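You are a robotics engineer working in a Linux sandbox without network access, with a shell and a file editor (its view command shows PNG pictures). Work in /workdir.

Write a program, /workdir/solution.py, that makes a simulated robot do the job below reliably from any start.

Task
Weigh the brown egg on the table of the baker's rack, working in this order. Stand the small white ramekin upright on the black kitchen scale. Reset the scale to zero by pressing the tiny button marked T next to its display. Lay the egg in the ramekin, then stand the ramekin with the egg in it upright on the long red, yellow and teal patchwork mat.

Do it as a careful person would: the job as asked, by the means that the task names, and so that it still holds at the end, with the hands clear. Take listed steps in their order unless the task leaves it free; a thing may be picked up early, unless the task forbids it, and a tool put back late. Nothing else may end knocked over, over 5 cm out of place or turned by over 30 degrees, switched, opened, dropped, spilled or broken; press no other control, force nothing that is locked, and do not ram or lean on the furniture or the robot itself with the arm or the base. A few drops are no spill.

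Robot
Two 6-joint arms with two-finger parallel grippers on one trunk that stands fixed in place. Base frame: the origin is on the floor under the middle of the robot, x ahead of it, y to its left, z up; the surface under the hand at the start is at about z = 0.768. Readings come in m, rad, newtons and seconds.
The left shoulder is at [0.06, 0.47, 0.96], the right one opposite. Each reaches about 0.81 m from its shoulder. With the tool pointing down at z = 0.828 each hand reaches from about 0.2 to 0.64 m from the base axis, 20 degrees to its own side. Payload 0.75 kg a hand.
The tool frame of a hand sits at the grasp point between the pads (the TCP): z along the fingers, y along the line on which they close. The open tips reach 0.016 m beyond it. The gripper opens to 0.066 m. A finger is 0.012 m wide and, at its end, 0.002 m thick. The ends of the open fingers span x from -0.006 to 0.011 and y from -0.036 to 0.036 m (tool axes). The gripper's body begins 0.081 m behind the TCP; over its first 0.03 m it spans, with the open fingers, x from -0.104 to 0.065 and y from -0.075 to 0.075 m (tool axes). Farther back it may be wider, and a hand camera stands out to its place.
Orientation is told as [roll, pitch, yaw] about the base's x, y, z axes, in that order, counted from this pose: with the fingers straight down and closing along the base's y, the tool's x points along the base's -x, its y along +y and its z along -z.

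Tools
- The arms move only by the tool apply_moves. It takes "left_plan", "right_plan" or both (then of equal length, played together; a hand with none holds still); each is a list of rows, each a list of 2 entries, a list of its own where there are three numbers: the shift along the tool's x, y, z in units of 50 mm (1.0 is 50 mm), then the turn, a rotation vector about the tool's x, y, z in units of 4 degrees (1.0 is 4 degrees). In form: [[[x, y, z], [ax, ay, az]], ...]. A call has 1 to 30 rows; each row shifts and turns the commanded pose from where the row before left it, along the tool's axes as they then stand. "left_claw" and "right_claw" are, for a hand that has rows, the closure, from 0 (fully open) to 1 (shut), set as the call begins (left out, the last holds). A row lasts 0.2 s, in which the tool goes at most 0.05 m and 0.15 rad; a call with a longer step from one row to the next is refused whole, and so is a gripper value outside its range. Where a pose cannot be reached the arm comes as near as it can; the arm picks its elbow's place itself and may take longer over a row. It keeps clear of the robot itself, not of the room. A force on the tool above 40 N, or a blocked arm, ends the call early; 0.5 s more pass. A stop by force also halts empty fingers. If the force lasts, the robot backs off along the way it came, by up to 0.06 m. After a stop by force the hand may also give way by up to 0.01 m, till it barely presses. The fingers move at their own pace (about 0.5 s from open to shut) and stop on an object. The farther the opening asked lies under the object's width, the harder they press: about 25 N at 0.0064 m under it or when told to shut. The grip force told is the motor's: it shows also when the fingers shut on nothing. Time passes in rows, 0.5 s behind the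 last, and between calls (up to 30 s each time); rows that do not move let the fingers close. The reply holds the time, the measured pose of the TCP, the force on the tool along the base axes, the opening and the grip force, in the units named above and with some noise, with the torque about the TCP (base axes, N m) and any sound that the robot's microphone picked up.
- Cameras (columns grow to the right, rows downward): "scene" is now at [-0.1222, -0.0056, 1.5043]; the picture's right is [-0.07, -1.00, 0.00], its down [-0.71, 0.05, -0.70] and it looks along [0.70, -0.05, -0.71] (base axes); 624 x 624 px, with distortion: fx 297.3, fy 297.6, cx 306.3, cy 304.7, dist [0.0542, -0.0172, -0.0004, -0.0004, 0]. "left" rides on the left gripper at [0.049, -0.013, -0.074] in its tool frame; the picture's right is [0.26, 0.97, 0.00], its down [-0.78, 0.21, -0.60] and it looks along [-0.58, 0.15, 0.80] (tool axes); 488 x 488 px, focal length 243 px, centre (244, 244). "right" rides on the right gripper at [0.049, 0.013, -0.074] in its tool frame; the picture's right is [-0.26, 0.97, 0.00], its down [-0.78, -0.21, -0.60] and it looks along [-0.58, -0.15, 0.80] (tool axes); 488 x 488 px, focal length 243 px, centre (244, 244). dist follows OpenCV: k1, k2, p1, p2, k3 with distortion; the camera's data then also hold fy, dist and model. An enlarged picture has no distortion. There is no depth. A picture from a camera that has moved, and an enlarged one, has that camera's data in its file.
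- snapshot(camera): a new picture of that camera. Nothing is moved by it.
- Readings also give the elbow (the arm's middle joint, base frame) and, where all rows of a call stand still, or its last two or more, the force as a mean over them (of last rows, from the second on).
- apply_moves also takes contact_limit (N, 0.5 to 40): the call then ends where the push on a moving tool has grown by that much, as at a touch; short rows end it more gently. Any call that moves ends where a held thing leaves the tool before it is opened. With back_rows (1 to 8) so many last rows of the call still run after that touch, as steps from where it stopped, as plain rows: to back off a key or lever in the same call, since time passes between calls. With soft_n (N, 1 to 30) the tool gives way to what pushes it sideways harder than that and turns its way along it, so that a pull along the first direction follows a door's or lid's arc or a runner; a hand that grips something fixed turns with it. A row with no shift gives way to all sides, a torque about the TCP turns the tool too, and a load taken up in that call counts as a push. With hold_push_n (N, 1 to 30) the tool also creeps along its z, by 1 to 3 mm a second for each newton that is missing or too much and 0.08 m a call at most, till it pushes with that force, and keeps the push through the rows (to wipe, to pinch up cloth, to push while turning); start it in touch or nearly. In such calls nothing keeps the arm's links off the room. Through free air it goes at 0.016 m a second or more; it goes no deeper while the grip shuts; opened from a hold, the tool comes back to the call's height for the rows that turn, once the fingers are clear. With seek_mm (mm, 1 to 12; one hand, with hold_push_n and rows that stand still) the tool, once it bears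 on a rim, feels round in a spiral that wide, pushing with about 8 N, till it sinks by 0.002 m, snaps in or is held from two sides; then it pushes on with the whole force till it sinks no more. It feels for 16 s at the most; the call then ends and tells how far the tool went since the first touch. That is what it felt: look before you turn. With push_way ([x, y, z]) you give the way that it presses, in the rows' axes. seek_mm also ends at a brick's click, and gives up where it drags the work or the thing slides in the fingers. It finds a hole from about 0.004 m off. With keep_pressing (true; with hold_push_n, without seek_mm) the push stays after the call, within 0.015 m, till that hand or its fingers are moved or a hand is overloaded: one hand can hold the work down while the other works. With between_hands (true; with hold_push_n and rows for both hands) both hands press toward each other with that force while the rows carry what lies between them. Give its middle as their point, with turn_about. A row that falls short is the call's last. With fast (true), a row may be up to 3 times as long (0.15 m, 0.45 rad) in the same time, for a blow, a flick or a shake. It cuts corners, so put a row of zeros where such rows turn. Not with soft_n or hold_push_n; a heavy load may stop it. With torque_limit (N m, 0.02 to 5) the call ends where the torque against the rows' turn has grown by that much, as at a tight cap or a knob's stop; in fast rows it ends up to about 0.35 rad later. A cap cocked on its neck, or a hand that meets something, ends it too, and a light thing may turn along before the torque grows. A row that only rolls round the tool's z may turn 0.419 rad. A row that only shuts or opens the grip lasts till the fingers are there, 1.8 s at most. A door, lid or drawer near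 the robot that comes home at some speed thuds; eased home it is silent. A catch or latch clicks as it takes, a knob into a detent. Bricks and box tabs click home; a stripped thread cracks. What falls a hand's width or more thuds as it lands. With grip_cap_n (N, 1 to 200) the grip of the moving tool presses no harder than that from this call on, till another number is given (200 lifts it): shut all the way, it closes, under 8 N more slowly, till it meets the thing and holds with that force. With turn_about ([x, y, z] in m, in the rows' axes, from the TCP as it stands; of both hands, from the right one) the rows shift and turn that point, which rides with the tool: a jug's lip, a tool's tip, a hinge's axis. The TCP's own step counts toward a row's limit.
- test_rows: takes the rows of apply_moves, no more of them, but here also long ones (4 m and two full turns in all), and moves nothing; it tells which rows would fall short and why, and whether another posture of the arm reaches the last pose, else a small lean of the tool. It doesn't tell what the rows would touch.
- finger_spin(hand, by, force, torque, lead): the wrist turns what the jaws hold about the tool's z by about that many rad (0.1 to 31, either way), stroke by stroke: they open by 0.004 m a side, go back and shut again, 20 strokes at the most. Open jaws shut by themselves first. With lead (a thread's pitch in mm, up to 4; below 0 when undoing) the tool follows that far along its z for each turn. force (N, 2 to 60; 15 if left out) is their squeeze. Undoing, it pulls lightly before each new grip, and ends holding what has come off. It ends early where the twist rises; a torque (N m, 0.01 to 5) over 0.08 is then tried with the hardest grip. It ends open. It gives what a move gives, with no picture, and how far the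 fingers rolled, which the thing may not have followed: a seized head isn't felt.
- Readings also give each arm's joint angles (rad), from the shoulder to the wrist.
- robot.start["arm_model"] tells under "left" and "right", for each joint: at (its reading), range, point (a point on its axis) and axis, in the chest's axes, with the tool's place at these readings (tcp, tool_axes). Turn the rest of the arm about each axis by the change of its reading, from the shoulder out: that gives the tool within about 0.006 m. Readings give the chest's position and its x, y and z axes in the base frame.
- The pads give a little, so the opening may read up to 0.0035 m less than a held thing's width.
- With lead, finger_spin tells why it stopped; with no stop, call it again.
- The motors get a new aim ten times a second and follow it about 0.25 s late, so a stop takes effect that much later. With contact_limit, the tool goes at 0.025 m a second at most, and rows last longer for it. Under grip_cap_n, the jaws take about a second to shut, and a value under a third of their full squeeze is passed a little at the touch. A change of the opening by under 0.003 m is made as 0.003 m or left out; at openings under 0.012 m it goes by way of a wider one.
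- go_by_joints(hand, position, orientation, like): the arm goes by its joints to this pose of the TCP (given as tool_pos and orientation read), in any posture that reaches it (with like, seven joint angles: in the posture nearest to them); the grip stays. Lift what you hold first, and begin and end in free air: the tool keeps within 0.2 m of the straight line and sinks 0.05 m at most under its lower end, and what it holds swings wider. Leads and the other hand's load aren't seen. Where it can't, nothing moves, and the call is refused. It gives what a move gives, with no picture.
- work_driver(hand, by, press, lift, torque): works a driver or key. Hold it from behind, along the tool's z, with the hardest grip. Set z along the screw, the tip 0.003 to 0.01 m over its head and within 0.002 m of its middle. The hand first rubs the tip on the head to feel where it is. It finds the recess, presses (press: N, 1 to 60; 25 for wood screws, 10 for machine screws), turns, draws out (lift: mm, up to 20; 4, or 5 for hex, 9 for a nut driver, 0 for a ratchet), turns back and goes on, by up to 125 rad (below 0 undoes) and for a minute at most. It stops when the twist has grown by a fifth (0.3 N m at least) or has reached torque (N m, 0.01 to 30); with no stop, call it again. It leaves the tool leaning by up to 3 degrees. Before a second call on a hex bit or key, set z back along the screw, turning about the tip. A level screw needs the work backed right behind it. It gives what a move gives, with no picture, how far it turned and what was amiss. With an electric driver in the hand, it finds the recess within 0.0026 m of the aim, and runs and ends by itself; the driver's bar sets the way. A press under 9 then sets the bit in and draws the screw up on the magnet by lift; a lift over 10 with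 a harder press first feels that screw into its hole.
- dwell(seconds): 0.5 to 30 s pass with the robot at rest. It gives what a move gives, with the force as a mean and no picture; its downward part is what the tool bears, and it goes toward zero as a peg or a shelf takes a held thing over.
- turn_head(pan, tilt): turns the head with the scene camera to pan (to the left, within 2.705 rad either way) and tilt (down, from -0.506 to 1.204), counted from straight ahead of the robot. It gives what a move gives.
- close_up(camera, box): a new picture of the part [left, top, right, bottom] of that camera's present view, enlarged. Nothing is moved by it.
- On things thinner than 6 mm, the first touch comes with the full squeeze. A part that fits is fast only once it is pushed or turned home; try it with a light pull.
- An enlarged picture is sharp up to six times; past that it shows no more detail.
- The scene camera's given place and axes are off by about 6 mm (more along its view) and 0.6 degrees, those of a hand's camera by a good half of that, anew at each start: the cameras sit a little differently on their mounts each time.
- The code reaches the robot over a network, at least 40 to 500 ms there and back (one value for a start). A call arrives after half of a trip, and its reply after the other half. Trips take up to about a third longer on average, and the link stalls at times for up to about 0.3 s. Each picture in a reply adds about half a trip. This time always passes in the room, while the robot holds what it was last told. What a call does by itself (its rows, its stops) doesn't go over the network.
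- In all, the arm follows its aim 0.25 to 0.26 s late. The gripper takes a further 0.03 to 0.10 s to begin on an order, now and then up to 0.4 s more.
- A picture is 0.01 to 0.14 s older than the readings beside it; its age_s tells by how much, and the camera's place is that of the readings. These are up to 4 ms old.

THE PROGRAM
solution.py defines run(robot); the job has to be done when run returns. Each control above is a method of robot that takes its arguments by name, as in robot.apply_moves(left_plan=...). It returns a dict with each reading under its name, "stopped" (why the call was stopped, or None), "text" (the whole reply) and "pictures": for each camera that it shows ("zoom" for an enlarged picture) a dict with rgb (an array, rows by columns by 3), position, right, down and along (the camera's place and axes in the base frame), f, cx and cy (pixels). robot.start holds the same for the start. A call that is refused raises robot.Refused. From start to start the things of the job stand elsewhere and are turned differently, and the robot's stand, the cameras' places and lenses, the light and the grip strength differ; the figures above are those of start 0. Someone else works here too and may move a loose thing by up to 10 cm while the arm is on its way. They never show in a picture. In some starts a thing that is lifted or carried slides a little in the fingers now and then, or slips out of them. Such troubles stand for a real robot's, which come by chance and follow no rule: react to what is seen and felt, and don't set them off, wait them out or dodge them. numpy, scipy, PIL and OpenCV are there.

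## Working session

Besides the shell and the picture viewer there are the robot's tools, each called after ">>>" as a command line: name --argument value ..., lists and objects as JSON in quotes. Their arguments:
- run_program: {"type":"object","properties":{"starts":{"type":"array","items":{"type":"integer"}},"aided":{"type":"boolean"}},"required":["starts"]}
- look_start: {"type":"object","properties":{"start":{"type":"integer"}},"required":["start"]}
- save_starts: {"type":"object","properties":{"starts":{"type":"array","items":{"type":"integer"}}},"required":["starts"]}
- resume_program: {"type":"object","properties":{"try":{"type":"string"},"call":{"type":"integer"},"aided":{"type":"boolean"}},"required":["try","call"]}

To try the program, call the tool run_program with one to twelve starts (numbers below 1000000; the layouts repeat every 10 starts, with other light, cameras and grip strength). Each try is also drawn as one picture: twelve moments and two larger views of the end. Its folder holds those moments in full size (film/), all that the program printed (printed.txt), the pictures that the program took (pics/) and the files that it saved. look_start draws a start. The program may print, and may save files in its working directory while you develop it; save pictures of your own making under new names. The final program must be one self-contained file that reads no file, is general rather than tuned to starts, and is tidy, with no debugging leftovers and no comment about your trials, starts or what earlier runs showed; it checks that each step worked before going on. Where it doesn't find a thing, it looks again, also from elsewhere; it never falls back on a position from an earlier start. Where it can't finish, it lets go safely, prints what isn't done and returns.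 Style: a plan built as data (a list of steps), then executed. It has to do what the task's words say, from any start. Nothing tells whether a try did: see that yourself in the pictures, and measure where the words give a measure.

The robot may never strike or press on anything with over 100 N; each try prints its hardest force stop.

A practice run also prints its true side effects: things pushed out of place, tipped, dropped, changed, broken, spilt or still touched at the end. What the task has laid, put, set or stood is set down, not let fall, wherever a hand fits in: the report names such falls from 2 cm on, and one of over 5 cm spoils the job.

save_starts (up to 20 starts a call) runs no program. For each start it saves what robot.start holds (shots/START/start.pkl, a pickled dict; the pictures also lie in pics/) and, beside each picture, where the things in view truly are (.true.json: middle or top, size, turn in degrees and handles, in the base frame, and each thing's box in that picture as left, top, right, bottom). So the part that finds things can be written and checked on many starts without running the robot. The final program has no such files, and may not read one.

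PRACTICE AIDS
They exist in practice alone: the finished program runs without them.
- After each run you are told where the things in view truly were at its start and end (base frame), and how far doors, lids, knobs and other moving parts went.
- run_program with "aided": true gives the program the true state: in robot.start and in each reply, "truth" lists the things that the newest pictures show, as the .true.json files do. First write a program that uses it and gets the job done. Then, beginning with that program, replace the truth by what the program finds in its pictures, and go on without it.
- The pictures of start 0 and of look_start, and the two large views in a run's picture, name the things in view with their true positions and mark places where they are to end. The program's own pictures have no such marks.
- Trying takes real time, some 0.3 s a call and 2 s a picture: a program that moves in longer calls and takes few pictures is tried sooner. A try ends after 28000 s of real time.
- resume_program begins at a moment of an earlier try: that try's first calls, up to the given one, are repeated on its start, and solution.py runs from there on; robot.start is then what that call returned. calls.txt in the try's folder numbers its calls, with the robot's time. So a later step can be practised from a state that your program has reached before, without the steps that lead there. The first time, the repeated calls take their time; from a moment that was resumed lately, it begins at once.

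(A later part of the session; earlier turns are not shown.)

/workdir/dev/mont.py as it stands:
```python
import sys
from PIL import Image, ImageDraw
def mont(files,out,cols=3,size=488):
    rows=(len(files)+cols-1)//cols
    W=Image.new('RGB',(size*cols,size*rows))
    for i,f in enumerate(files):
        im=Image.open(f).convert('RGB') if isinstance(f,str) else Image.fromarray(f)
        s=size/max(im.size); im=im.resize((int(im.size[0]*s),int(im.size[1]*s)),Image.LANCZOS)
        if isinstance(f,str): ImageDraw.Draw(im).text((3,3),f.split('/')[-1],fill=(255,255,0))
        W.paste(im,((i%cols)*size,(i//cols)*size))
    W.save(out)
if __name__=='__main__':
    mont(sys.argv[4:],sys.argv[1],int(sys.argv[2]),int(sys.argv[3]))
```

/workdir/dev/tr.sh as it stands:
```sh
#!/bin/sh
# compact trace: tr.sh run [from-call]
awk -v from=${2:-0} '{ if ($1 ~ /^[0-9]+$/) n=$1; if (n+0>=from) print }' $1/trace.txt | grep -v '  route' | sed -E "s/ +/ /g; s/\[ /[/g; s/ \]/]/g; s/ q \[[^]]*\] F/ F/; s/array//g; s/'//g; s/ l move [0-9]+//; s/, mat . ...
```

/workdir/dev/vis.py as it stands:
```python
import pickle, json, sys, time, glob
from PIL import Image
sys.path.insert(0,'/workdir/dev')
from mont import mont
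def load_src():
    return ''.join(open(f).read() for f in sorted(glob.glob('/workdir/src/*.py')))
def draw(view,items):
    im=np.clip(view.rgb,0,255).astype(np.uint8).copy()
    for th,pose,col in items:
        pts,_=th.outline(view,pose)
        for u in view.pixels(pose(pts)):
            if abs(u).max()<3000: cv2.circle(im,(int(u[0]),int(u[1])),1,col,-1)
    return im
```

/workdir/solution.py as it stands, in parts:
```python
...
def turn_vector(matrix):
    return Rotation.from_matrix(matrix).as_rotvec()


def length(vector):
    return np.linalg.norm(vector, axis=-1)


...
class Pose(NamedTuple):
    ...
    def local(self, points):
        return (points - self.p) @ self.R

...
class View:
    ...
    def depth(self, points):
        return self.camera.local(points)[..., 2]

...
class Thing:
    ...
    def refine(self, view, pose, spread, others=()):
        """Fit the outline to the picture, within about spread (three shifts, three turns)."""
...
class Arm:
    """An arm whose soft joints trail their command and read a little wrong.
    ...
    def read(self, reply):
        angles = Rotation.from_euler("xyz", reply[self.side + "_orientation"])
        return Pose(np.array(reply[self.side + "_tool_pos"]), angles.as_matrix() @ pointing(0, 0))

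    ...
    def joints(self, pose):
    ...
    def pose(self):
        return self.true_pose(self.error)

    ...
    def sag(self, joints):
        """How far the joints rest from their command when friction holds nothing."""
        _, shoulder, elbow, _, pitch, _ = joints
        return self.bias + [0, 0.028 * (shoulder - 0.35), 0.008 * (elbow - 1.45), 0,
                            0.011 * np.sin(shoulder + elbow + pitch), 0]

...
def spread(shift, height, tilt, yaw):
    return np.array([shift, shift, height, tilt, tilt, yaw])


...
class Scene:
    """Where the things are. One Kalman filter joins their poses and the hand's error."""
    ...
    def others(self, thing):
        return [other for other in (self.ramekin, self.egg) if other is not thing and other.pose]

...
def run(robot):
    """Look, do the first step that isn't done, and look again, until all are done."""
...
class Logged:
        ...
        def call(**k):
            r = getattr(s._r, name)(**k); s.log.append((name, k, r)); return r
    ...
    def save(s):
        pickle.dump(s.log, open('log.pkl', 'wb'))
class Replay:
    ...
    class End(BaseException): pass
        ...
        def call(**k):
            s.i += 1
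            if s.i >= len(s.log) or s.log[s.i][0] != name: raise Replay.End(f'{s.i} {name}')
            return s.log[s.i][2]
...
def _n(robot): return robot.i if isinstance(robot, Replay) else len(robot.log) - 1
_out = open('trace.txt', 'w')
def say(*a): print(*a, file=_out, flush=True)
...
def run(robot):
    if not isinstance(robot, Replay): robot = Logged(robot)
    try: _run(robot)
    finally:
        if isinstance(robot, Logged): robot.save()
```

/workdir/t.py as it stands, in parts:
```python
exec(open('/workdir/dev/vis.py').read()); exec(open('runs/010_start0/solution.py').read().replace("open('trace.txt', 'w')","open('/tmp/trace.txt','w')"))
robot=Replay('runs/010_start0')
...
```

```bash
cd /workdir && dev/tr.sh runs/011_start0 57 175 | head -75; echo; dev/tr.sh runs/011_start6 42 175 | head -36
```

```text
57 look 0.1s [egg [546.5 269. 826.8] y-20 t40, ramekin [547.5 268.4 788.] y-7 t0] e [0.2 0. 0.3 0. 0.4 -1.9] [12.5 1.2 0.3] [(egg, ([3.1, -0.4, 10.4]))]
58 [551.1 267.4 836.5] miss [0.8 -0.5 0.9] F [15.6, -7.7, 1.4] w 0.0489
59 [551.1 267.4 866.5] miss [-0.1 0.8 -1.6] F [20.2, -8.6, 0.3] w 0.0489
60 [250. 330. 990.] miss [3.4 -0.1 -0.5] F [1.1, 1.6, 0.2] w 0.0489
62 survey 0.3s [scale [444. 262.4 788.] y0 t0, ramekin [549.6 269.6 788.] y-15 t0, egg [549.6 269.6 820.] y-20 t22
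63 zero? False
## Next: stand the ramekin with the egg on the mat
 choose 1.1s az -52 tilt 25 q [-0.25, 0.78, 1.38, -0.43, 0.66, 1.0]
64 [558.9 309.8 899.2] miss [-0.8 0.1 -4.2] F [-3.1, 0.7, -2.9] w 0.066
65 look 0.1s [ramekin [549.8 268.5 788.] y-15 t0, egg [550. 269.4 819.5] y-14 t34] e [0.2 0. 0.3 0.2 0.3 -1.7] [12. 1.5 0.5] []
 choose 1.5s az 18 tilt 25 q [-0.57, 0.83, 1.29, 0.47, 0.78, -1.15]
66 [556.8 237.2 861.3] miss [0.8 -1.6 1.9] F [3.0, -2.0, -0.6] w 0.015
67 look 0.4s [ramekin [549.9 267.8 788.] y-15 t0, egg [550.4 269.4 820.4] y-11 t35] e [0.2 0. 0.3 -0.3 0.4 -2.7] [11.5 1.8 0.7] []
68 [556.9 236.5 844.3] miss [0.1 -0.6 1.4] F [-0.5, -0.4, -2.0] w 0.015
69 [556.9 236.5 844.3] miss [0.4 0. 0.4] F [0.5, -0.8, -1.3] w 0.015
70 [557.5 234.6 829.3] miss [2.4 -1.4 6.] F [-3.4, 2.4, 1.0] w 0.015
71 look 0.2s [ramekin [550.2 266.7 788.] y-15 t0] e [0.5 -0. 0.8 -1.2 -0.2 -3.] [12.3 3.8 4.1] []
## Trouble: a finger doesnt get into the ramekin
72 [560.2 235.7 866.] miss [-1.5 -0.3 -0.3] F [-4.3, 3.1, -3.3] w 0.015
73 [505.9 261.2 866.] miss [1.7 -2.1 1.4] F [2.2, -2.2, -0.5] w 0.015
74 [250. 330. 990.] miss [1.9 0.2 -0.5] F [-7.0, 5.6, -4.8] w 0.015
77 survey 0.2s [scale [443.7 263.2 788.] y1 t0, ramekin [550.2 266.7 788.] y-15 t0, egg [550.5 268.7 820.7] y-11 t35
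## Next: stand the ramekin with the egg on the mat
 choose 1.8s az 17 tilt 30 q [-0.61, 0.83, 1.33, 0.65, 0.74, -1.28]
78 [530.1 226.8 896.4] miss [-2.9 2.3 -11.8] F [1.0, 0.9, -3.2] w 0.0657
79 look 0.2s [ramekin [549.4 267.4 788.] y-15 t0, egg [551.2 268.1 820.] y-29 t31] e [0.5 0. 0.7 -1.1 0. -3.] [12.2 3.6 4.] []
 choose 1.6s az -2 tilt 25 q [-0.55, 0.76, 1.42, 0.39, 0.59, -0.72]
80 [545.2 235.5 861.3] miss [-1.2 0.7 -5.9] F [7.2, -4.1, 0.8] w 0.0246
81 [545.2 235.5 861.3] miss [-2.7 0.1 -4.9] F [-1.4, -0.6, -1.9] w 0.0147
82 [545.2 235.5 861.3] miss [-0.2 1.2 -1.4] F [-1.5, 1.1, -1.0] w 0.0147
83 look 0.2s [ramekin [549.4 267.4 788.] y-15 t0, egg [557.1 271.4 817.5] y-25 t32] e [0.4 -0. 0.9 -1.5 1.2 -3.5] [12. 3.7 5.6] []
84 [545.2 235.6 844.4] miss [-0. 0.3 -3.7] F [2.6, -2.5, -2.6] w 0.0147
85 [545.2 235.6 844.4] miss [-1.4 0.4 -3.3] F [-2.0, 1.5, -3.2] w 0.0147
86 [545.2 235.6 844.4] miss [0.6 -0.7 0.1] F [5.7, -4.2, -0.8] w 0.0147
87 [545.1 233.6 829.4] miss [3.5 -1.9 10.5] F [7.4, -4.7, 7.3] w 0.015
88 look 0.1s [ramekin [550.7 266.6 788.] y-15 t0] e [0.5 0.1 1.4 -1.5 0.5 -3.9] [10.7 4.1 8.9] []
## Trouble: a finger doesnt get into the ramekin
89 [546.6 233.2 869.1] miss [-0.9 -0.2 -0.9] F [1.1, 0.0, -0.5] w 0.0147
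90 [492.6 259.5 869.1] miss [-0.6 -1.2 -1.9] F [3.1, -2.5, -1.6] w 0.0147
91 [250. 330. 990.] miss [-0.2 0.1 -0.5] F [-2.2, 0.0, -0.5] w 0.0147
94 survey 0.5s [scale [443.5 263.2 788.] y1 t0, ramekin [560.7 262. 788.] y-9 t0, egg [568.2 266.2 817.7] y-25 t31
## Next: stand the ramekin with the egg on the mat
 choose 1.7s az 7 tilt 30 q [-0.59, 0.82, 1.34, 0.62, 0.61, -1.07]
95 [533.9 226.2 896.5] miss [-2.7 2.9 -11.8] F [-1.4, 1.5, -2.3] w 0.066
96 look 0.3s [ramekin [555.6 264.8 788.] y-9 t0, egg [562.6 269.3 814.6] y-50 t49] e [0.4 0.2 1.3 -0.9 0. -3.8] [13.1 3.2 9.] []
 choose 1.9s az 8 tilt 30 q [-0.59, 0.8, 1.39, 0.63, 0.61, -1.1]
97 [556.2 232.6 860.9] miss [-2.1 0.1 -3.5] F [3.0, -3.4, 1.0] w 0.0267
98 [556.2 232.6 860.9] miss [-1.7 1.6 -2.7] F [-5.1, 3.3, 0.8] w 0.0147
99 [556.2 232.6 860.9] miss [-2.4 1.4 -7.6] F [-2.4, 1.5, -3.0] w 0.0147
100 [556.2 232.6 860.9] miss [-1.8 1. -4.2] F [-5.2, 2.3, -1.6] w 0.0147
101 [556.2 232.6 860.9] miss [-0.5 0.9 -1.] F [-5.2, 3.4, -0.3] w 0.0147
102 look 0.1s [ramekin [563.7 260.5 787.9] y-9 t0, egg [576.8 270. 812.9] y-43 t32] e [0.4 0.2 1.3 -1.1 0.2 -3.7] [13.5 3.2 9.5] []
103 [556.1 233.5 879.9] miss [-0.9 0.2 -4.6] F [-5.7, 4.0, -4.2] w 0.0147
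 choose 1.3s az -3 tilt 25 q [-0.55, 0.81, 1.34, 0.38, 0.61, -0.69]
104 [536.2 229.7 899.1] miss [0.2 -0.6 -1.] F [6.9, -4.6, -0.3] w 0.0657
105 look 0.2s [ramekin [563.8 260.5 788.] y-9 t0, egg [571.2 262.8 817.1] y-34 t20] e [0.4 0.2 1.4 -0.8 -0.1 -3.5] [13.3 3.1 9.2] []
 choose 2.1s az -3 tilt 25 q [-0.55, 0.81, 1.34, 0.37, 0.61, -0.69]
106 [559.5 228.7 861.3] miss [0.7 1. -1.8] F [-1.2, 0.6, 0.0] w 0.0261
107 look 0.3s [ramekin [563.6 260. 788.1] y-9 t0, egg [573.1 264.8 812.6] y-41 t25] e [0.5 0.2 1.3 -1.3 -0. -3.4] [13.4 3.8 10.] []
108 [559.3 228.2 844.4] miss [2. -1.4 -0.6] F [5.3, -2.7, -1.8] w 0.0153
109 [559.3 228.2 844.4] miss [1.6 -1. 0.5] F [9.3, -5.9, -1.8] w 0.0153
110 [559.3 228.2 844.4] miss [-0.6 0.2 -0.9] F [0.9, -1.4, -3.6] w 0.0153
111 [559.2 226.2 829.4] miss [0.7 -0.6 3.1] F [0.4, -0.1, -1.4] w 0.0153
112 look 0.1s [ramekin [564.2 259.5 788.1] y-10 t0] e [0.7 0.5 1.5 -1.3 -0.4 -3.9] [12.4 3.7 12.4] []
113 grip (0, 200) 0.0066 24.9
114 [559. 227.7 846.] miss [-1.2 0.3 -2.5] F [1.1, -1.3, -3.5] w 0.0066
115 look 0.0s [ramekin [563.7 257.1 799.5] y-8 t1] e [0.7 0.5 1.5 -1.3 -0.4 -3.9] [12.4 3.7 12.4] [(ramekin, ([14.4, 29. , 41.4])), (egg, ([-3.5, 37.3, 23.]))]
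116 [461.7 -29.1 832.6] miss [-2.5 0.4 2.] F [0.6, -1.7, -1.0] w 0.0066
117 look 0.1s [ramekin [487.5 -18.9 790.7] y-72 t0] e [0.7 0.5 1.5 -1.3 -0.4 -3.9] [12.4 3.7 12.4] [(ramekin, ([14.3, 29. , 41.4])), (egg, ([-3.5, 37.3, 23.]))]
118 [461.8 -29.2 826.6] miss [-0.6 1.9 1.9] F [-7.1, 10.8, -2.7] w 0.0066
119 [461.8 -29.2 814.6] miss [1.3 -0.6 3.1] F [7.9, -9.6, 0.3] w 0.0066
120 [461.3 -30.6 817.7] miss [0.6 0.4 -0.2] F [1.7, -3.2, -2.9] w 0.0147
121 [461.3 -30.6 847.7] miss [-0. 0.5 0.3] F [-3.7, 3.9, -2.6] w 0.0147
123 [250. 330. 990.] miss [3. -1.3 2.7] F [1.5, 1.8, 2.2] w 0.0147
126 survey 0.9s [scale [444.1 262.8 788.1] y1 t0, ramekin [491.3 -30.7 775.] y22 t0, egg [502.5 -34.4 799.2] y-101 t24

43 [612.6 35.1 851.7] miss [-2.2 -2.4 2.4] F [-1.4, 0.6, -1.3] w 0.066
44 look 0.3s [egg [660.3 5.2 791.2] y-115 t1] e [-0.2 -0.1 -0.2 0.6 -1. -0.3] [-6.7 -1. -2.3] []
 choose 0.6s az -33 tilt 60 q [-0.67, 1.4, 0.53, 0.51, 0.21, -0.56]
45 [652.1 10.5 827.6] miss [0.1 -1.9 6.8] F [4.5, -5.3, -1.5] w 0.066
46 [652.1 10.5 827.6] miss [-0.3 -2.1 4.5] F [-10.4, 12.3, 2.1] w 0.066
47 [652.1 10.5 827.6] miss [0.4 -0.7 2.5] F [5.2, -4.2, -2.4] w 0.066
48 look 0.1s [egg [657.3 5. 791.2] y-110 t1] e [-0. -0.2 0.4 0.3 -1.7 -1.3] [-2.9 -2.7 -2.1] []
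49 [658.1 9. 848.4] miss [-0.8 -0.3 -3.5] F [-7.2, 8.3, 1.2] w 0.066
 choose 0.6s az -27 tilt 60 q [-0.71, 1.4, 0.54, 0.9, 0.28, -0.98]
50 [608.1 30.7 847.3] miss [-1.5 -2.3 -2.4] F [-0.4, -0.2, -3.1] w 0.066
51 look 0.2s [egg [681.2 -3.1 791.1] y-115 t0] e [-0.1 -0.5 0.2 0.8 -1.2 -1.4] [-3. -2.7 -2.2] []
## Trouble: there is no way to take the egg
53 [250. 330. 990.] miss [1. 1.7 -2.6] F [-6.0, 2.9, -1.0] w 0.066
56 survey 0.7s [scale [384.9 157.8 788.] y-0 t0, ramekin [493.4 156.5 788.3] y23 t1, egg [657.4 4.4 791.2] y-147 t0
57 zero? True
## Next: lay the egg in the ramekin
 choose 1.0s az -49 tilt 60 q [-0.59, 1.4, 0.55, -0.97, 0.31, 1.1]
59 [620.1 47.9 850.1] miss [-2.8 3.1 -10.3] F [-2.2, 1.7, 0.1] w 0.066
60 look 0.4s [egg [654.7 7.4 791.3] y-126 t3] e [-0.2 -0.2 0.2 1.7 -1.1 -1.6] [-1.5 -4.1 -3.4] []
 choose 1.4s az -29 tilt 58 q [-0.7, 1.39, 0.55, 0.65, 0.28, -0.74]
61 [649.7 10.2 822.3] miss [-2.1 1.6 -4.3] F [-1.4, 4.2, 0.5] w 0.066
62 [649.7 10.2 822.3] miss [-3. 0.4 -5.] F [-8.2, 7.3, 1.0] w 0.066
63 [649.7 10.2 822.3] miss [-2.1 0.9 -6.] F [6.4, -6.3, -2.0] w 0.066
64 [649.7 10.2 822.3] miss [-1.3 1.7 -4.4] F [-4.8, 5.8, -0.4] w 0.066
65 [649.7 10.2 822.3] miss [-1.5 0.3 -3.2] F [-6.8, 5.7, 0.2] w 0.066
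66 look 0.2s [egg [655.5 6.9 791.3] y-126 t3] e [-0.2 -0.2 0. 1. -0.6 -1.8] [-3. -2.9 -3.1] []
67 [650.5 9.7 797.3] miss [-1.5 1.2 -3.9] F [-7.9, 9.9, 1.3] w 0.066
68 [650.5 9.7 797.3] miss [-1.3 1.2 -2.9] F [-10.0, 11.6, 3.0] w 0.066
69 [650.5 9.7 797.3] miss [-0. 0.7 0.7] F [-13.7, 14.4, 4.1] w 0.066
70 look 0.1s [] e [-0.2 -0.2 0. 1. -0.6 -1.8] [-3. -2.9 -3.1] []
71 look 0.4s [] e [-0.2 -0.2 0. 1. -0.6 -1.8] [-3. -2.9 -3.1] []
## Trouble: the egg isnt where it was
72 [652.5 10.4 827.9] miss [-1.7 -0.7 -7.1] F [9.3, -10.1, -4.5] w 0.066
73 [605.1 47.2 827.9] miss [-1.3 -1.6 -6.5] F [-0.9, 1.3, -1.1] w 0.066
75 [250. 330. 990.] miss [2.7 -1.7 -0.4] F [-1.0, 2.5, 0.3] w 0.066
78 survey 0.2s [scale [385.2 157.3 788.] y-0 t0, ramekin [493.8 156.2 788.3] y23 t1, egg [655.5 6.9 791.3] y-126 t3
```

```bash
cd /workdir && cat > dev/looks.py <<'EOF'
# usage: looks.py run out.png cols size call... : replay, and draw the beliefs after the looks at these calls
import sys
exec(open('/workdir/dev/vis.py').read())
RUN,OUT,COLS,SIZE=sys.argv[1:5]; CALLS=[int(a) for a in sys.argv[5:]]
exec(open(RUN+'/solution.py').read().replace("open('trace.txt', 'w')","open('/tmp/trace.txt','w')"))
print=lambda *a,**k: None
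ims=[]; _hv=Scene.hand_view; _lk=Scene.look
def hv(s):
    s._v=_hv(s); return s._v
def lk(s,*a):
    r=_lk(s,*a)
    if s.robot.i in CALLS:
        v=s._v; v.camera=s.arm.pose@s.mount
        im=draw(v,[(t,t.pose,(0,255,0) if t in r else (255,0,255)) for t in s.things if t.pose and v.depth(t.pose.p)>0.02])
        cv2.putText(im,str(s.robot.i),(5,20),0,.7,(255,255,0),2)
        f=f'/tmp/l{len(ims)}.png'; Image.fromarray(im).save(f); ims.append(f)
        if s.robot.i==max(CALLS): raise Replay.End()
    return r
Scene.hand_view=hv; Scene.look=lk
try: run(Replay(RUN))
except Replay.End: pass
import subprocess; subprocess.run(['python3','/workdir/dev/mont.py',OUT,COLS,SIZE]+ims)
EOF
python3 dev/looks.py runs/011_start0 m0.png 3 488 65 67 71 83 88 112
python3 dev/looks.py runs/011_start6 m1.png 3 488 44 48 51 60 66 70
python3 - <<'EOF'
import pickle,numpy as np
L=pickle.load(open('/workdir/runs/011_start0/log.pkl','rb'))
for i in (74,75,91,92):
    print(i,L[i][0],{k:v for k,v in L[i][1].items() if 'plan' not in k},L[i][2]['left_tool_pos'],L[i][2]['left_orientation'])
print(L[75][2]['text'][:900])
for i in (57,65,67,71,79,83,88,96,102,107,112,115,117):
    print(i,[(t['name'],t['centre'],t['yaw'],t['tilt']) for t in L[i][2].get('truth',[]) if t['name'] in('ramekin','hen egg')])
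EOF
```

```text
74 apply_moves {} [0.2435, 0.326, 0.9894] [0.024, -0.014, -0.59]
75 go_by_joints {'hand': 'left', 'position': [0.24431313176391806, 0.32605926702230803, 0.9876967008588199], 'orientation': [0.031258533974784786, -0.0042951068980068285, -0.5896310331181236], 'like': [0.688, -0.394, 0.0, 2.204, -0.028, 1.323, 0.105]} [0.2442, 0.3267, 0.9883] [0.031, -0.007, -0.59]
91 apply_moves {} [0.2475, 0.3229, 0.9885] [0.023, -0.03, -0.612]
92 go_by_joints {'hand': 'left', 'position': [0.24940496120072536, 0.32153787827548663, 0.9908657668956731], 'orientation': [0.02416741711112752, -0.039965507626578134, -0.6102346742284606], 'like': [0.686, -0.389, 0.0, 2.201, -0.026, 1.302, 0.08]} [0.2477, 0.3228, 0.9885] [0.023, -0.032, -0.613]
time: 154.0
left_tool_pos: [0.2442, 0.3267, 0.9883]
left_orientation: [0.031, -0.007, -0.59]
left_force: [0.8, 1.3, 5.2]
left_wrist_torque: [0.04, 0.2, -0.01]
left_gripper_width: 0.015
left_finger_force: 0.1
left_joint angles: [0.688, -0.389, 0.0, 2.203, -0.033, 1.325, 0.106]
left_elbow: [0.0151, 0.5069, 1.2599]
right_tool_pos: [0.252, -0.4207, 1.0196]
right_orientation: [0.014, 0.011, -0.002]
right_force: [-0.2, -0.2, -1.0]
right_wrist_torque: [-0.03, -0.03, 0.03]
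right_gripper_width: 0.066
right_finger_force: 0.0
right_joint angles: [0.236, -0.525, 0.0, 2.196, 0.016, 1.478, 0.234]
right_elbow: [-0.0359, -0.4931, 1.2489]
chest position: [-0.0001, -0.0001, 0.96]
chest axes: [[1.0, 0.0, 0.0], [0.0, 1.0, 0.0], [0.0, 0.0, 1.0]]
head pan, tilt: [0.0, 0.852]
57 [('ramekin', [0.536, 0.265, 0.805], 25.0, 0), ('hen egg', [0.537, 0.265, 0.824], -21.0, 45)]
65 [('ramekin', [0.54, 0.264, 0.805], 23.0, 0), ('hen egg', [0.541, 0.264, 0.819], -21.0, 45)]
67 [('ramekin', [0.54, 0.264, 0.805], 23.0, 0), ('hen egg', [0.541, 0.264, 0.819], -21.0, 45)]
71 [('ramekin', [0.541, 0.261, 0.805], 23.0, 0), ('hen egg', [0.543, 0.261, 0.819], -21.0, 45)]
79 [('ramekin', [0.541, 0.261, 0.805], 23.0, 0), ('hen egg', [0.543, 0.261, 0.819], -21.0, 45)]
83 [('ramekin', [0.547, 0.259, 0.805], 23.0, 0), ('hen egg', [0.548, 0.259, 0.819], -20.0, 45)]
88 [('ramekin', [0.551, 0.256, 0.806], 23.0, 0), ('hen egg', [0.552, 0.256, 0.819], -20.0, 45)]
96 [('ramekin', [0.551, 0.256, 0.805], 23.0, 0), ('hen egg', [0.552, 0.256, 0.819], -20.0, 45)]
102 [('ramekin', [0.559, 0.252, 0.805], 24.0, 0), ('hen egg', [0.56, 0.252, 0.819], -19.0, 45)]
107 [('ramekin', [0.559, 0.252, 0.805], 24.0, 0), ('hen egg', [0.56, 0.252, 0.819], -19.0, 45)]
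112 [('ramekin', [0.561, 0.249, 0.805], 20.0, 0), ('hen egg', [0.562, 0.249, 0.819], -23.0, 45)]
115 [('ramekin', [0.56, 0.246, 0.817], 19.0, 0), ('hen egg', [0.561, 0.246, 0.831], -24.0, 45)]
117 [('ramekin', [0.478, -0.032, 0.81], -43.0, 2), ('hen egg', [0.478, -0.033, 0.824], -85.0, 46)]
```

View /workdir/m0.png

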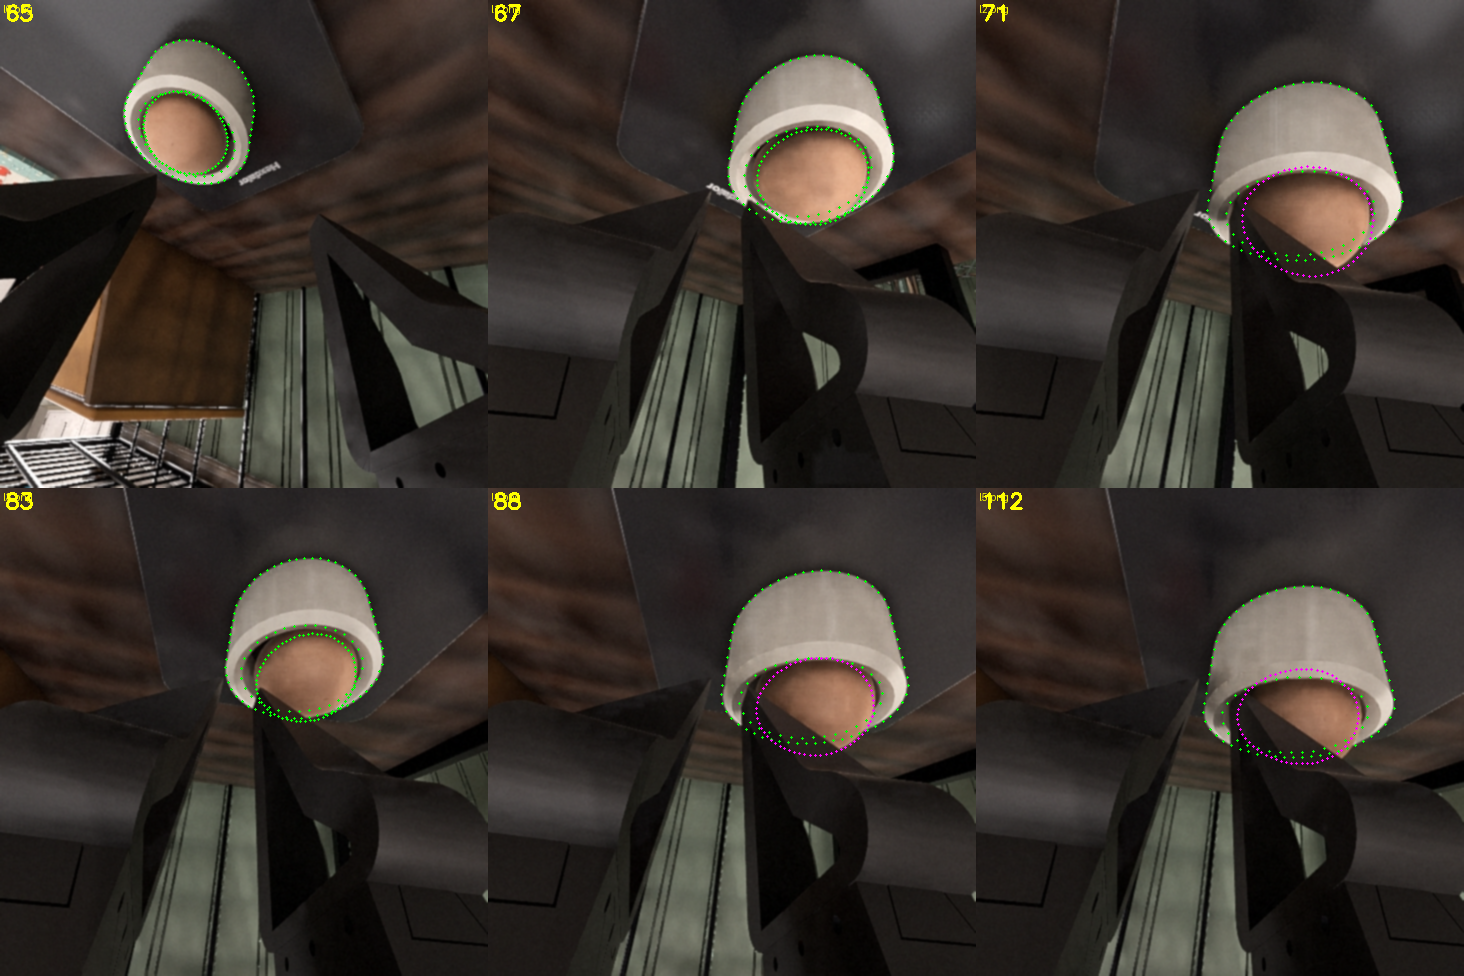

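View /workdir/m1.png

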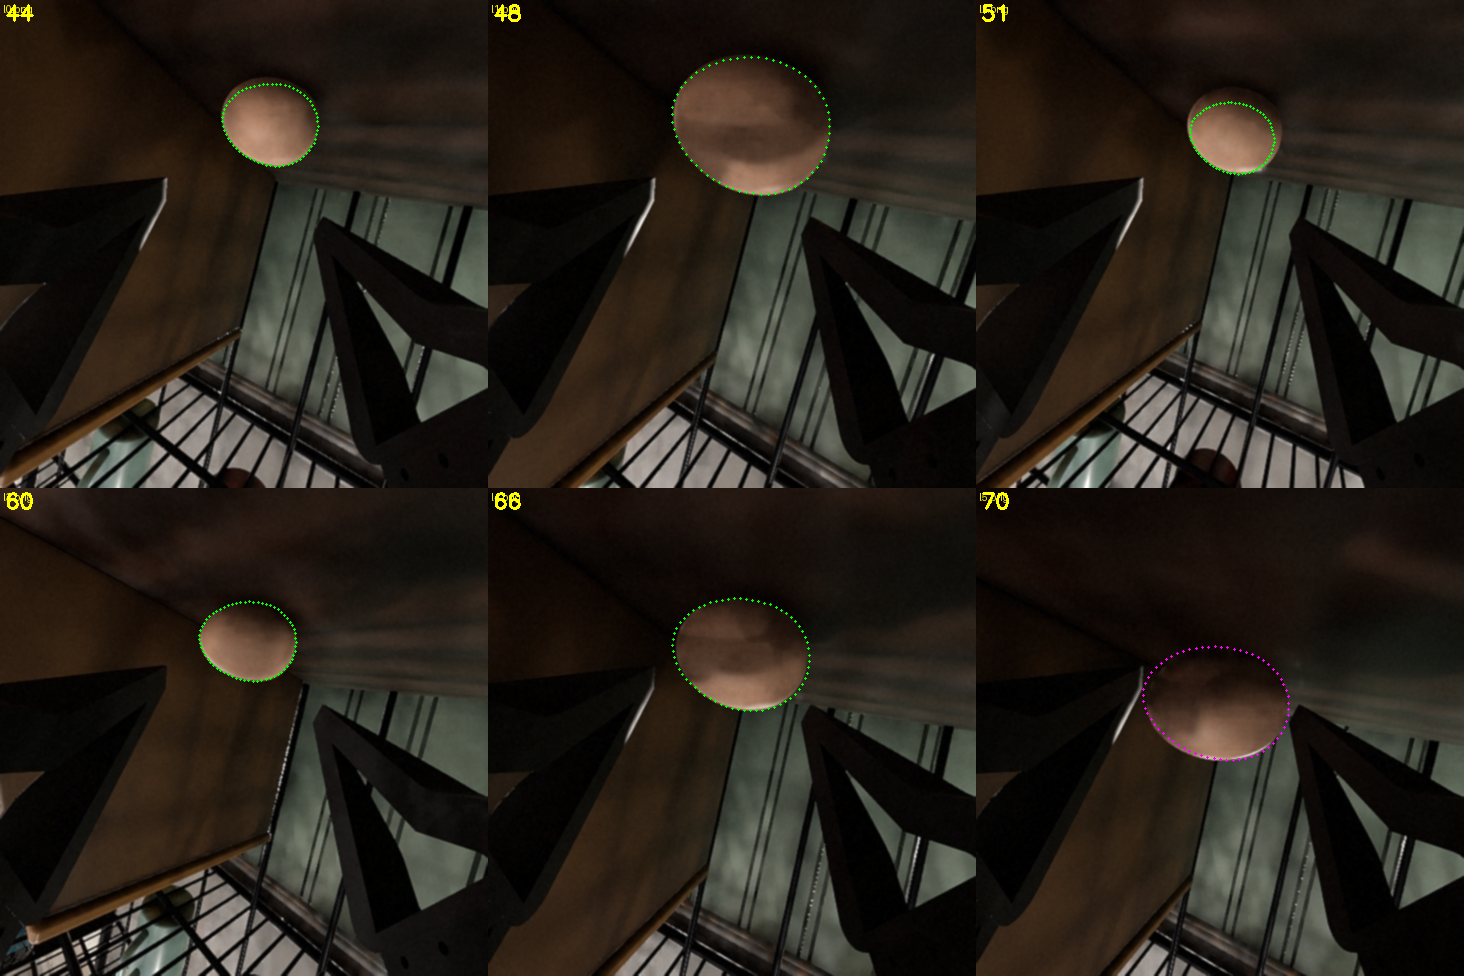

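```bash
cd /workdir && cat > t.py <<'EOF'
exec(open('/workdir/dev/vis.py').read())
RUN='runs/011_start0'
exec(open(RUN+'/solution.py').read().replace("open('trace.txt', 'w')","open('/tmp/trace.txt','w')"))
P=builtins.print; print=lambda *a,**k: None
_hv=Scene.hand_view; _lk=Scene.look
def hv(s):
    s._v=_hv(s); return s._v
def lk(s,*a):
    r=_lk(s,*a)
    if s.robot.i in (16,67,71,83,88,102,107,112,115):
        v=s._v; v.camera=s.arm.pose@s.mount
        sg=s.ramekin.refine(v,s.ramekin.pose,spread(.02,.02,.05,.01),s.others(s.ramekin))
        P(s.robot.i,'sup',round(sg.support,2),'w',s.arm.opening)
        for pose in (s.ramekin.pose,sg.pose):
          out=[]
          for side in(-1,1):
            for x in(-.003,.007):
                p=pose.local(s.arm.pose(np.array([x,side*s.arm.opening/2,.016])))*1000
                out.append((round(length(p[:2]),1),round(p[2]-35,1)))
          P('   ',[(float(a),float(b)) for a,b in out])
    return r
Scene.hand_view=hv; Scene.look=lk
try: run(Replay(RUN))
except Replay.End: pass
EOF
python3 t.py
python3 - <<'EOF'
import pickle,numpy as np
L=pickle.load(open('/workdir/runs/011_start0/log.pkl','rb'))
for i in range(66,72): print(i,L[i][0],L[i][2].get('left_tool_pos'),L[i][2].get('left_force'),L[i][2].get('left_joint angles'))
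EOF
```

```text
16 sup 0.89 w 0.0321
    [(48.1, -15.5), (47.8, -18.0), (16.8, -15.6), (16.0, -18.1)]
    [(48.1, -15.2), (47.8, -17.7), (16.8, -15.5), (16.0, -18.1)]
67 sup 0.96 w 0.015
    [(41.6, 25.9), (41.2, 21.7), (26.8, 25.6), (26.2, 21.4)]
    [(41.7, 26.1), (41.3, 21.9), (26.9, 25.8), (26.3, 21.7)]
71 sup 0.85 w 0.015
    [(41.5, -0.0), (40.5, -4.2), (27.1, -0.4), (25.5, -4.6)]
    [(41.0, 0.2), (40.0, -3.9), (26.6, -0.3), (25.0, -4.4)]
83 sup 0.84 w 0.0147
    [(36.0, 22.5), (36.7, 18.6), (21.3, 22.7), (22.5, 18.8)]
    [(35.3, 23.3), (36.0, 19.6), (20.6, 23.3), (21.9, 19.5)]
88 sup 0.88 w 0.015
    [(41.8, 3.0), (41.3, -1.3), (27.1, 2.9), (26.3, -1.5)]
    [(41.8, 4.3), (41.5, -0.2), (27.1, 4.1), (26.6, -0.4)]
102 sup 0.86 w 0.0147
    [(32.9, 24.1), (34.2, 19.4), (18.2, 24.5), (20.5, 19.8)]
    [(32.2, 24.3), (33.5, 19.6), (17.5, 24.4), (19.9, 19.8)]
107 sup 0.78 w 0.0261
    [(43.4, 22.9), (42.7, 18.7), (18.3, 22.9), (16.6, 18.7)]
    [(42.7, 23.3), (41.9, 19.3), (17.8, 22.8), (15.9, 18.8)]
112 sup 0.86 w 0.0153
    [(40.5, -4.9), (40.3, -9.2), (25.5, -5.0), (25.1, -9.2)]
    [(40.5, -4.5), (40.3, -8.9), (25.4, -4.5), (25.2, -8.9)]
115 sup 0.89 w 0.0066
    [(32.6, -4.6), (32.5, -8.9), (26.1, -4.6), (26.0, -8.9)]
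    [(32.6, -4.6), (32.5, -8.9), (26.1, -4.6), (26.0, -8.9)]
66 apply_moves [0.5465, 0.2302, 0.8645] [3.0, -2.0, -0.6] [0.576, 0.579, 0.0, 1.454, -0.438, 0.859, 1.1]
67 snapshot None None None
68 apply_moves [0.5476, 0.2302, 0.8478] [-0.5, -0.4, -2.0] [0.576, 0.604, 0.0, 1.473, -0.464, 0.81, 1.108]
69 apply_moves [0.5479, 0.2308, 0.8468] [0.5, -0.8, -1.3] [0.574, 0.604, 0.0, 1.477, -0.464, 0.803, 1.114]
70 apply_moves [0.5505, 0.2274, 0.8374] [-3.4, 2.4, 1.0] [0.579, 0.63, 0.0, 1.464, -0.48, 0.791, 1.127]
71 snapshot None None None
```

```bash
cd /workdir && cat > t.py <<'EOF'
exec(open('/workdir/dev/vis.py').read())
RUN='runs/011_start0'
exec(open(RUN+'/solution.py').read().replace("open('trace.txt', 'w')","open('/tmp/trace.txt','w')"))
P=builtins.print; print=lambda *a,**k: None
_f=Arm.follow
def f(s,path,*a,**k):
    b=s.bias.copy(); _f(s,path,*a,**k)
    if s.side=='left' and (s.robot.i<13 or 58<s.robot.i<100): P(s.robot.i,'bias',(b*1000).round(),'read-cmd',((s.joints(s.reading)-s.joints(s.command))*1000).round(),'q',s.joints(s.reading)[1].round(2),'dp',(s.reading.p-s.command.p)*1000,'dR',(turn_vector(s.reading.R@s.command.R.T)*1000).round())
Arm.follow=f
try: run(Replay(RUN))
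except Replay.End: pass
EOF
python3 t.py
```

```text
2 bias [0. 0. 0. 0. 0. 0.] read-cmd [ -3.  17. -10.   3.   1.  -6.] q 0.54 dp [ 0.7 -2.5 -4.6] dR [10.  2.  1.]
4 bias [-1.  2. -2.  1.  1. -2.] read-cmd [ 0. -9.  3. -4. -8.  2.] q -0.18 dp [ 0.2 -0.9  1.5] dR [-12. -10.  -1.]
9 bias [-1.  3. -2. -1. -1. -1.] read-cmd [ 0. 13.  4. -8.  0.  0.] q 0.84 dp [-2.2  0.6 -8.4] dR [ 5. 17.  2.]
11 bias [-0.  2.  0. -3. -1. -0.] read-cmd [-1. 11.  0. -4.  7.  0.] q 0.93 dp [-2.9  0.9 -6.8] dR [ 9. 16.  0.]
59 bias [ 0. -2. -0. -9.  6.  2.] read-cmd [ 1. 16.  1. -7. -2.  4.] q 1.02 dp [-1.5 -0.5 -8.5] dR [-2. 16. -2.]
60 bias [ 0. -3.  2. -9.  4.  3.] read-cmd [  3. -12.   3.  -2.  -4.   5.] q -0.21 dp [0.  0.5 1.9] dR [-10.  -9.  -1.]
64 bias [ 1. -1.  1. -9.  2.  4.] read-cmd [  3.  15.   1. -14.   6.  11.] q 0.62 dp [-2.  -0.3 -7.7] dR [-5. 21. -3.]
66 bias [  2.   2.   1. -10.   2.   6.] read-cmd [  0.  14.  -9. -13.  10.   7.] q 0.77 dp [-1.3 -0.4 -5.9] dR [ 2. 18.  4.]
68 bias [  1.   2.  -1. -11.   4.   6.] read-cmd [  1.  10.   1. -11.   1.   5.] q 0.8 dp [-2.1  0.4 -6.5] dR [ 0. 16.  2.]
69 bias [  1.   0.   0. -11.   2.   6.] read-cmd [  2.  12.  -1. -12.   2.   2.] q 0.8 dp [-1.8  0.9 -7. ] dR [-1. 17.  7.]
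70 bias [  1.  -0.   0. -12.   1.   4.] read-cmd [ 1.  5. -5. -7.  3.  4.] q 0.83 dp [ 0.  -0.5 -1.7] dR [-2.  6.  1.]
72 bias [  1.  -0.   0. -12.   1.   4.] read-cmd [ -0.   9.   4. -14.   2.   3.] q 0.78 dp [-3.4  0.1 -7.3] dR [-1. 20.  4.]
73 bias [  1.  -0.   0. -12.   1.   4.] read-cmd [-1.  9. -5. -9.  2.  0.] q 0.61 dp [-0.4 -1.3 -3.1] dR [-3.  8.  5.]
74 bias [  1.  -0.   0. -12.   1.   4.] read-cmd [  3. -11.   3.  -6.  -2.   5.] q -0.2 dp [-0.8 -0.1  1.7] dR [-11.  -4.  -0.]
78 bias [0. 0. 0. 0. 0. 0.] read-cmd [ 0. 27.  8.  0.  1. -1.] q 0.68 dp [ -3.2   2.8 -16.4] dR [22. 27.  1.]
80 bias [ 0.  2.  2.  0. -1. -0.] read-cmd [ 1. 21.  6.  0. -2.  1.] q 0.71 dp [ -3.    2.1 -13.1] dR [13. 21. -1.]
81 bias [ 0.  4.  4.  0. -3.  0.] read-cmd [-2. 20.  8. -2.  2. -2.] q 0.71 dp [ -4.7   1.7 -13.6] dR [14. 26.  1.]
82 bias [ 0.  6.  5. -1. -2. -1.] read-cmd [ 1. 18.  8.  3. -0. -2.] q 0.71 dp [ -2.9   3.1 -11.9] dR [15. 20.  1.]
84 bias [ 1.  7.  6.  1. -3. -1.] read-cmd [ 1. 26.  3.  0.  2. -2.] q 0.74 dp [ -3.3   2.9 -15.3] dR [16. 26.  3.]
85 bias [ 1.  9.  5.  1. -3. -1.] read-cmd [ 2. 24.  8. -5. -1.  5.] q 0.74 dp [ -4.5   3.  -15.8] dR [14. 29. -0.]
86 bias [ 1. 10.  7. -1. -4.  1.] read-cmd [ 0. 23.  2. -1.  2. -4.] q 0.74 dp [ -3.    1.9 -13.5] dR [12. 24.  5.]
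87 bias [ 1. 11.  5. -1. -3. -1.] read-cmd [-1.  7. -1.  7.  4. -3.] q 0.75 dp [-0.5  0.8 -3.3] dR [ 9.  4. -1.]
89 bias [ 1. 11.  5. -1. -3. -1.] read-cmd [-0. 21.  6. -3.  2.  0.] q 0.7 dp [ -3.6   1.9 -14. ] dR [14. 26.  1.]
90 bias [ 1. 11.  5. -1. -3. -1.] read-cmd [-2. 21.  6. -1.  0. -1.] q 0.54 dp [ -3.7   1.2 -12.2] dR [14. 23. -0.]
91 bias [ 1. 11.  5. -1. -3. -1.] read-cmd [ 1.  1.  7. -2.  2.  3.] q -0.19 dp [-1.9  1.4 -2.4] dR [ 5.  9. -2.]
95 bias [0. 0. 0. 0. 0. 0.] read-cmd [ 3. 25.  9. -6.  0.  7.] q 0.66 dp [ -3.1   3.7 -16.5] dR [19. 30.  0.]
97 bias [ 0.  2.  2. -2. -1.  2.] read-cmd [-1. 16.  8. -2. -1. -3.] q 0.74 dp [ -3.9   1.3 -11.4] dR [10. 20.  1.]
98 bias [-1.  3.  4. -2. -3.  0.] read-cmd [ 1. 14. 12. -2. -3.  1.] q 0.74 dp [ -4.    2.8 -11.7] dR [12. 21.  0.]
99 bias [-0.  3.  6. -2. -4.  1.] read-cmd [ 0. 26. 10. -4.  1.  6.] q 0.75 dp [ -5.    2.9 -17.4] dR [20. 32. -3.]
```

```bash
cd /workdir && cat > dev/sagfit.py <<'EOF'
import sys
exec(open('/workdir/dev/vis.py').read())
rows=[]
for RUN in sys.argv[1:]:
    G={}
    exec(open(RUN+'/solution.py').read().replace("open('trace.txt', 'w')","open('/tmp/trace.txt','w')"),G)
    G['print']=lambda *a,**k: None
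    Arm=G['Arm']; _f=Arm.follow; _r=Arm.realign; st={'ok':False}
    def r(s): _r(s); st['ok']=True
    def f(s,path,opening=None,learn=True):
        _f(s,path,opening,learn)
        if s.side=='left' and st['ok'] and learn: rows.append((s.joints(s.reading),s.joints(s.reading)-s.joints(s.command)))
    Arm.follow=f; Arm.realign=r
    try: G['run'](G['Replay'](RUN))
    except G['Replay'].End: pass
import numpy as np
np.set_printoptions(suppress=True,precision=1,linewidth=200)
Q=np.array([r[0] for r in rows]); D=np.array([r[1] for r in rows])*1000
pickle.dump((Q,D),open('/tmp/sag.pkl','wb'))
print(len(Q),'mean',D.mean(0),'std',D.std(0))
s1,s2,s3=np.sin(Q[:,1]),np.sin(Q[:,1]+Q[:,2]),np.sin(Q[:,1]+Q[:,2]+Q[:,4]*np.cos(Q[:,3]))
for j,A in ((1,np.c_[s1,s2]),(1,np.c_[s1,s2,s3]),(1,np.c_[s1,s1*0+1]),(2,np.c_[s2]),(2,np.c_[s2,s3]),(4,np.c_[s3]),(4,np.c_[s3,s3*0+1]),(3,np.c_[np.sin(Q[:,3])*np.sin(Q[:,4])*s2])):
    c=np.linalg.lstsq(A,D[:,j],rcond=None)[0]; print(j,c,(A@c-D[:,j]).std().round(1))
EOF
time python3 dev/sagfit.py runs/011_start0 runs/011_start6
```

```text
105 mean [-0.2 25.5  7.6 -1.5  2.4  0.7] std [ 1.2 10.   4.3  9.8  3.7 10.4]
1 [26.7  5. ] 3.0
1 [30.3  5.3 -4.7] 3.0
1 [26.5  4.9] 3.0
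2 [8.3] 4.3
2 [6.2 3. ] 4.2
4 [3.6] 3.6
4 [2.8 0.6] 3.6
3 [-12.6] 9.7
real	1m20.132s
user	1m19.061s
sys	0m1.192s
```

```bash
cd /workdir && cat > t.py <<'EOF'
import pickle,numpy as np,cv2
from PIL import Image
L=pickle.load(open('runs/011_start6/log.pkl','rb'))
np.set_printoptions(linewidth=220)
ims=[]
for i in (44,51,66,70):
    im=L[i][2]['pictures']['left']['rgb']
    g=(255*(im/255.)**.45).astype(np.uint8)[40:300,130:390]; ims.append(cv2.resize(g,None,fx=1.45,fy=1.45))
Image.fromarray(np.hstack(ims)).save('m0.png')
im=cv2.GaussianBlur(L[51][2]['pictures']['left']['rgb'].astype(np.float32),(0,0),.8)
print(im[78:112:2,258].T.round().astype(int))
im=cv2.GaussianBlur(L[70][2]['pictures']['left']['rgb'].astype(np.float32),(0,0),.8)
print(im[146:200:3,240].T.round().astype(int))
print(im[215,156:200:2].T.round().astype(int))
EOF
python3 t.py
```

```text
[[19 17 13 11 14 27 28 30 32 37 42 47 57 66 75 80 84]
 [10 11  8  5  7 17 16 17 19 23 25 29 37 42 51 55 58]
 [ 7  8  6  3  3 12 12 11 11 14 16 19 26 31 36 39 42]]
[[19 20 16 14 16 12 12 11 16 22 28 31 37 36 29 25 27 31]
 [10 10  8  7  9  6  6  5  8 13 16 17 23 23 16 13 15 18]
 [ 5  6  5  3  6  4  5  2  6  7  9 10 14 14  9  8  8 13]]
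[[145  97  28  30  31  31  30  31  35  32  35  42  47  50  51  50  48  50  49  51  52  51]
 [140  92  21  21  21  21  20  20  22  20  21  27  29  31  33  32  31  32  33  34  35  35]
 [134  85  12  12  12  12  11  11  15  13  13  19  20  22  23  22  21  23  23  24  25  25]]
```

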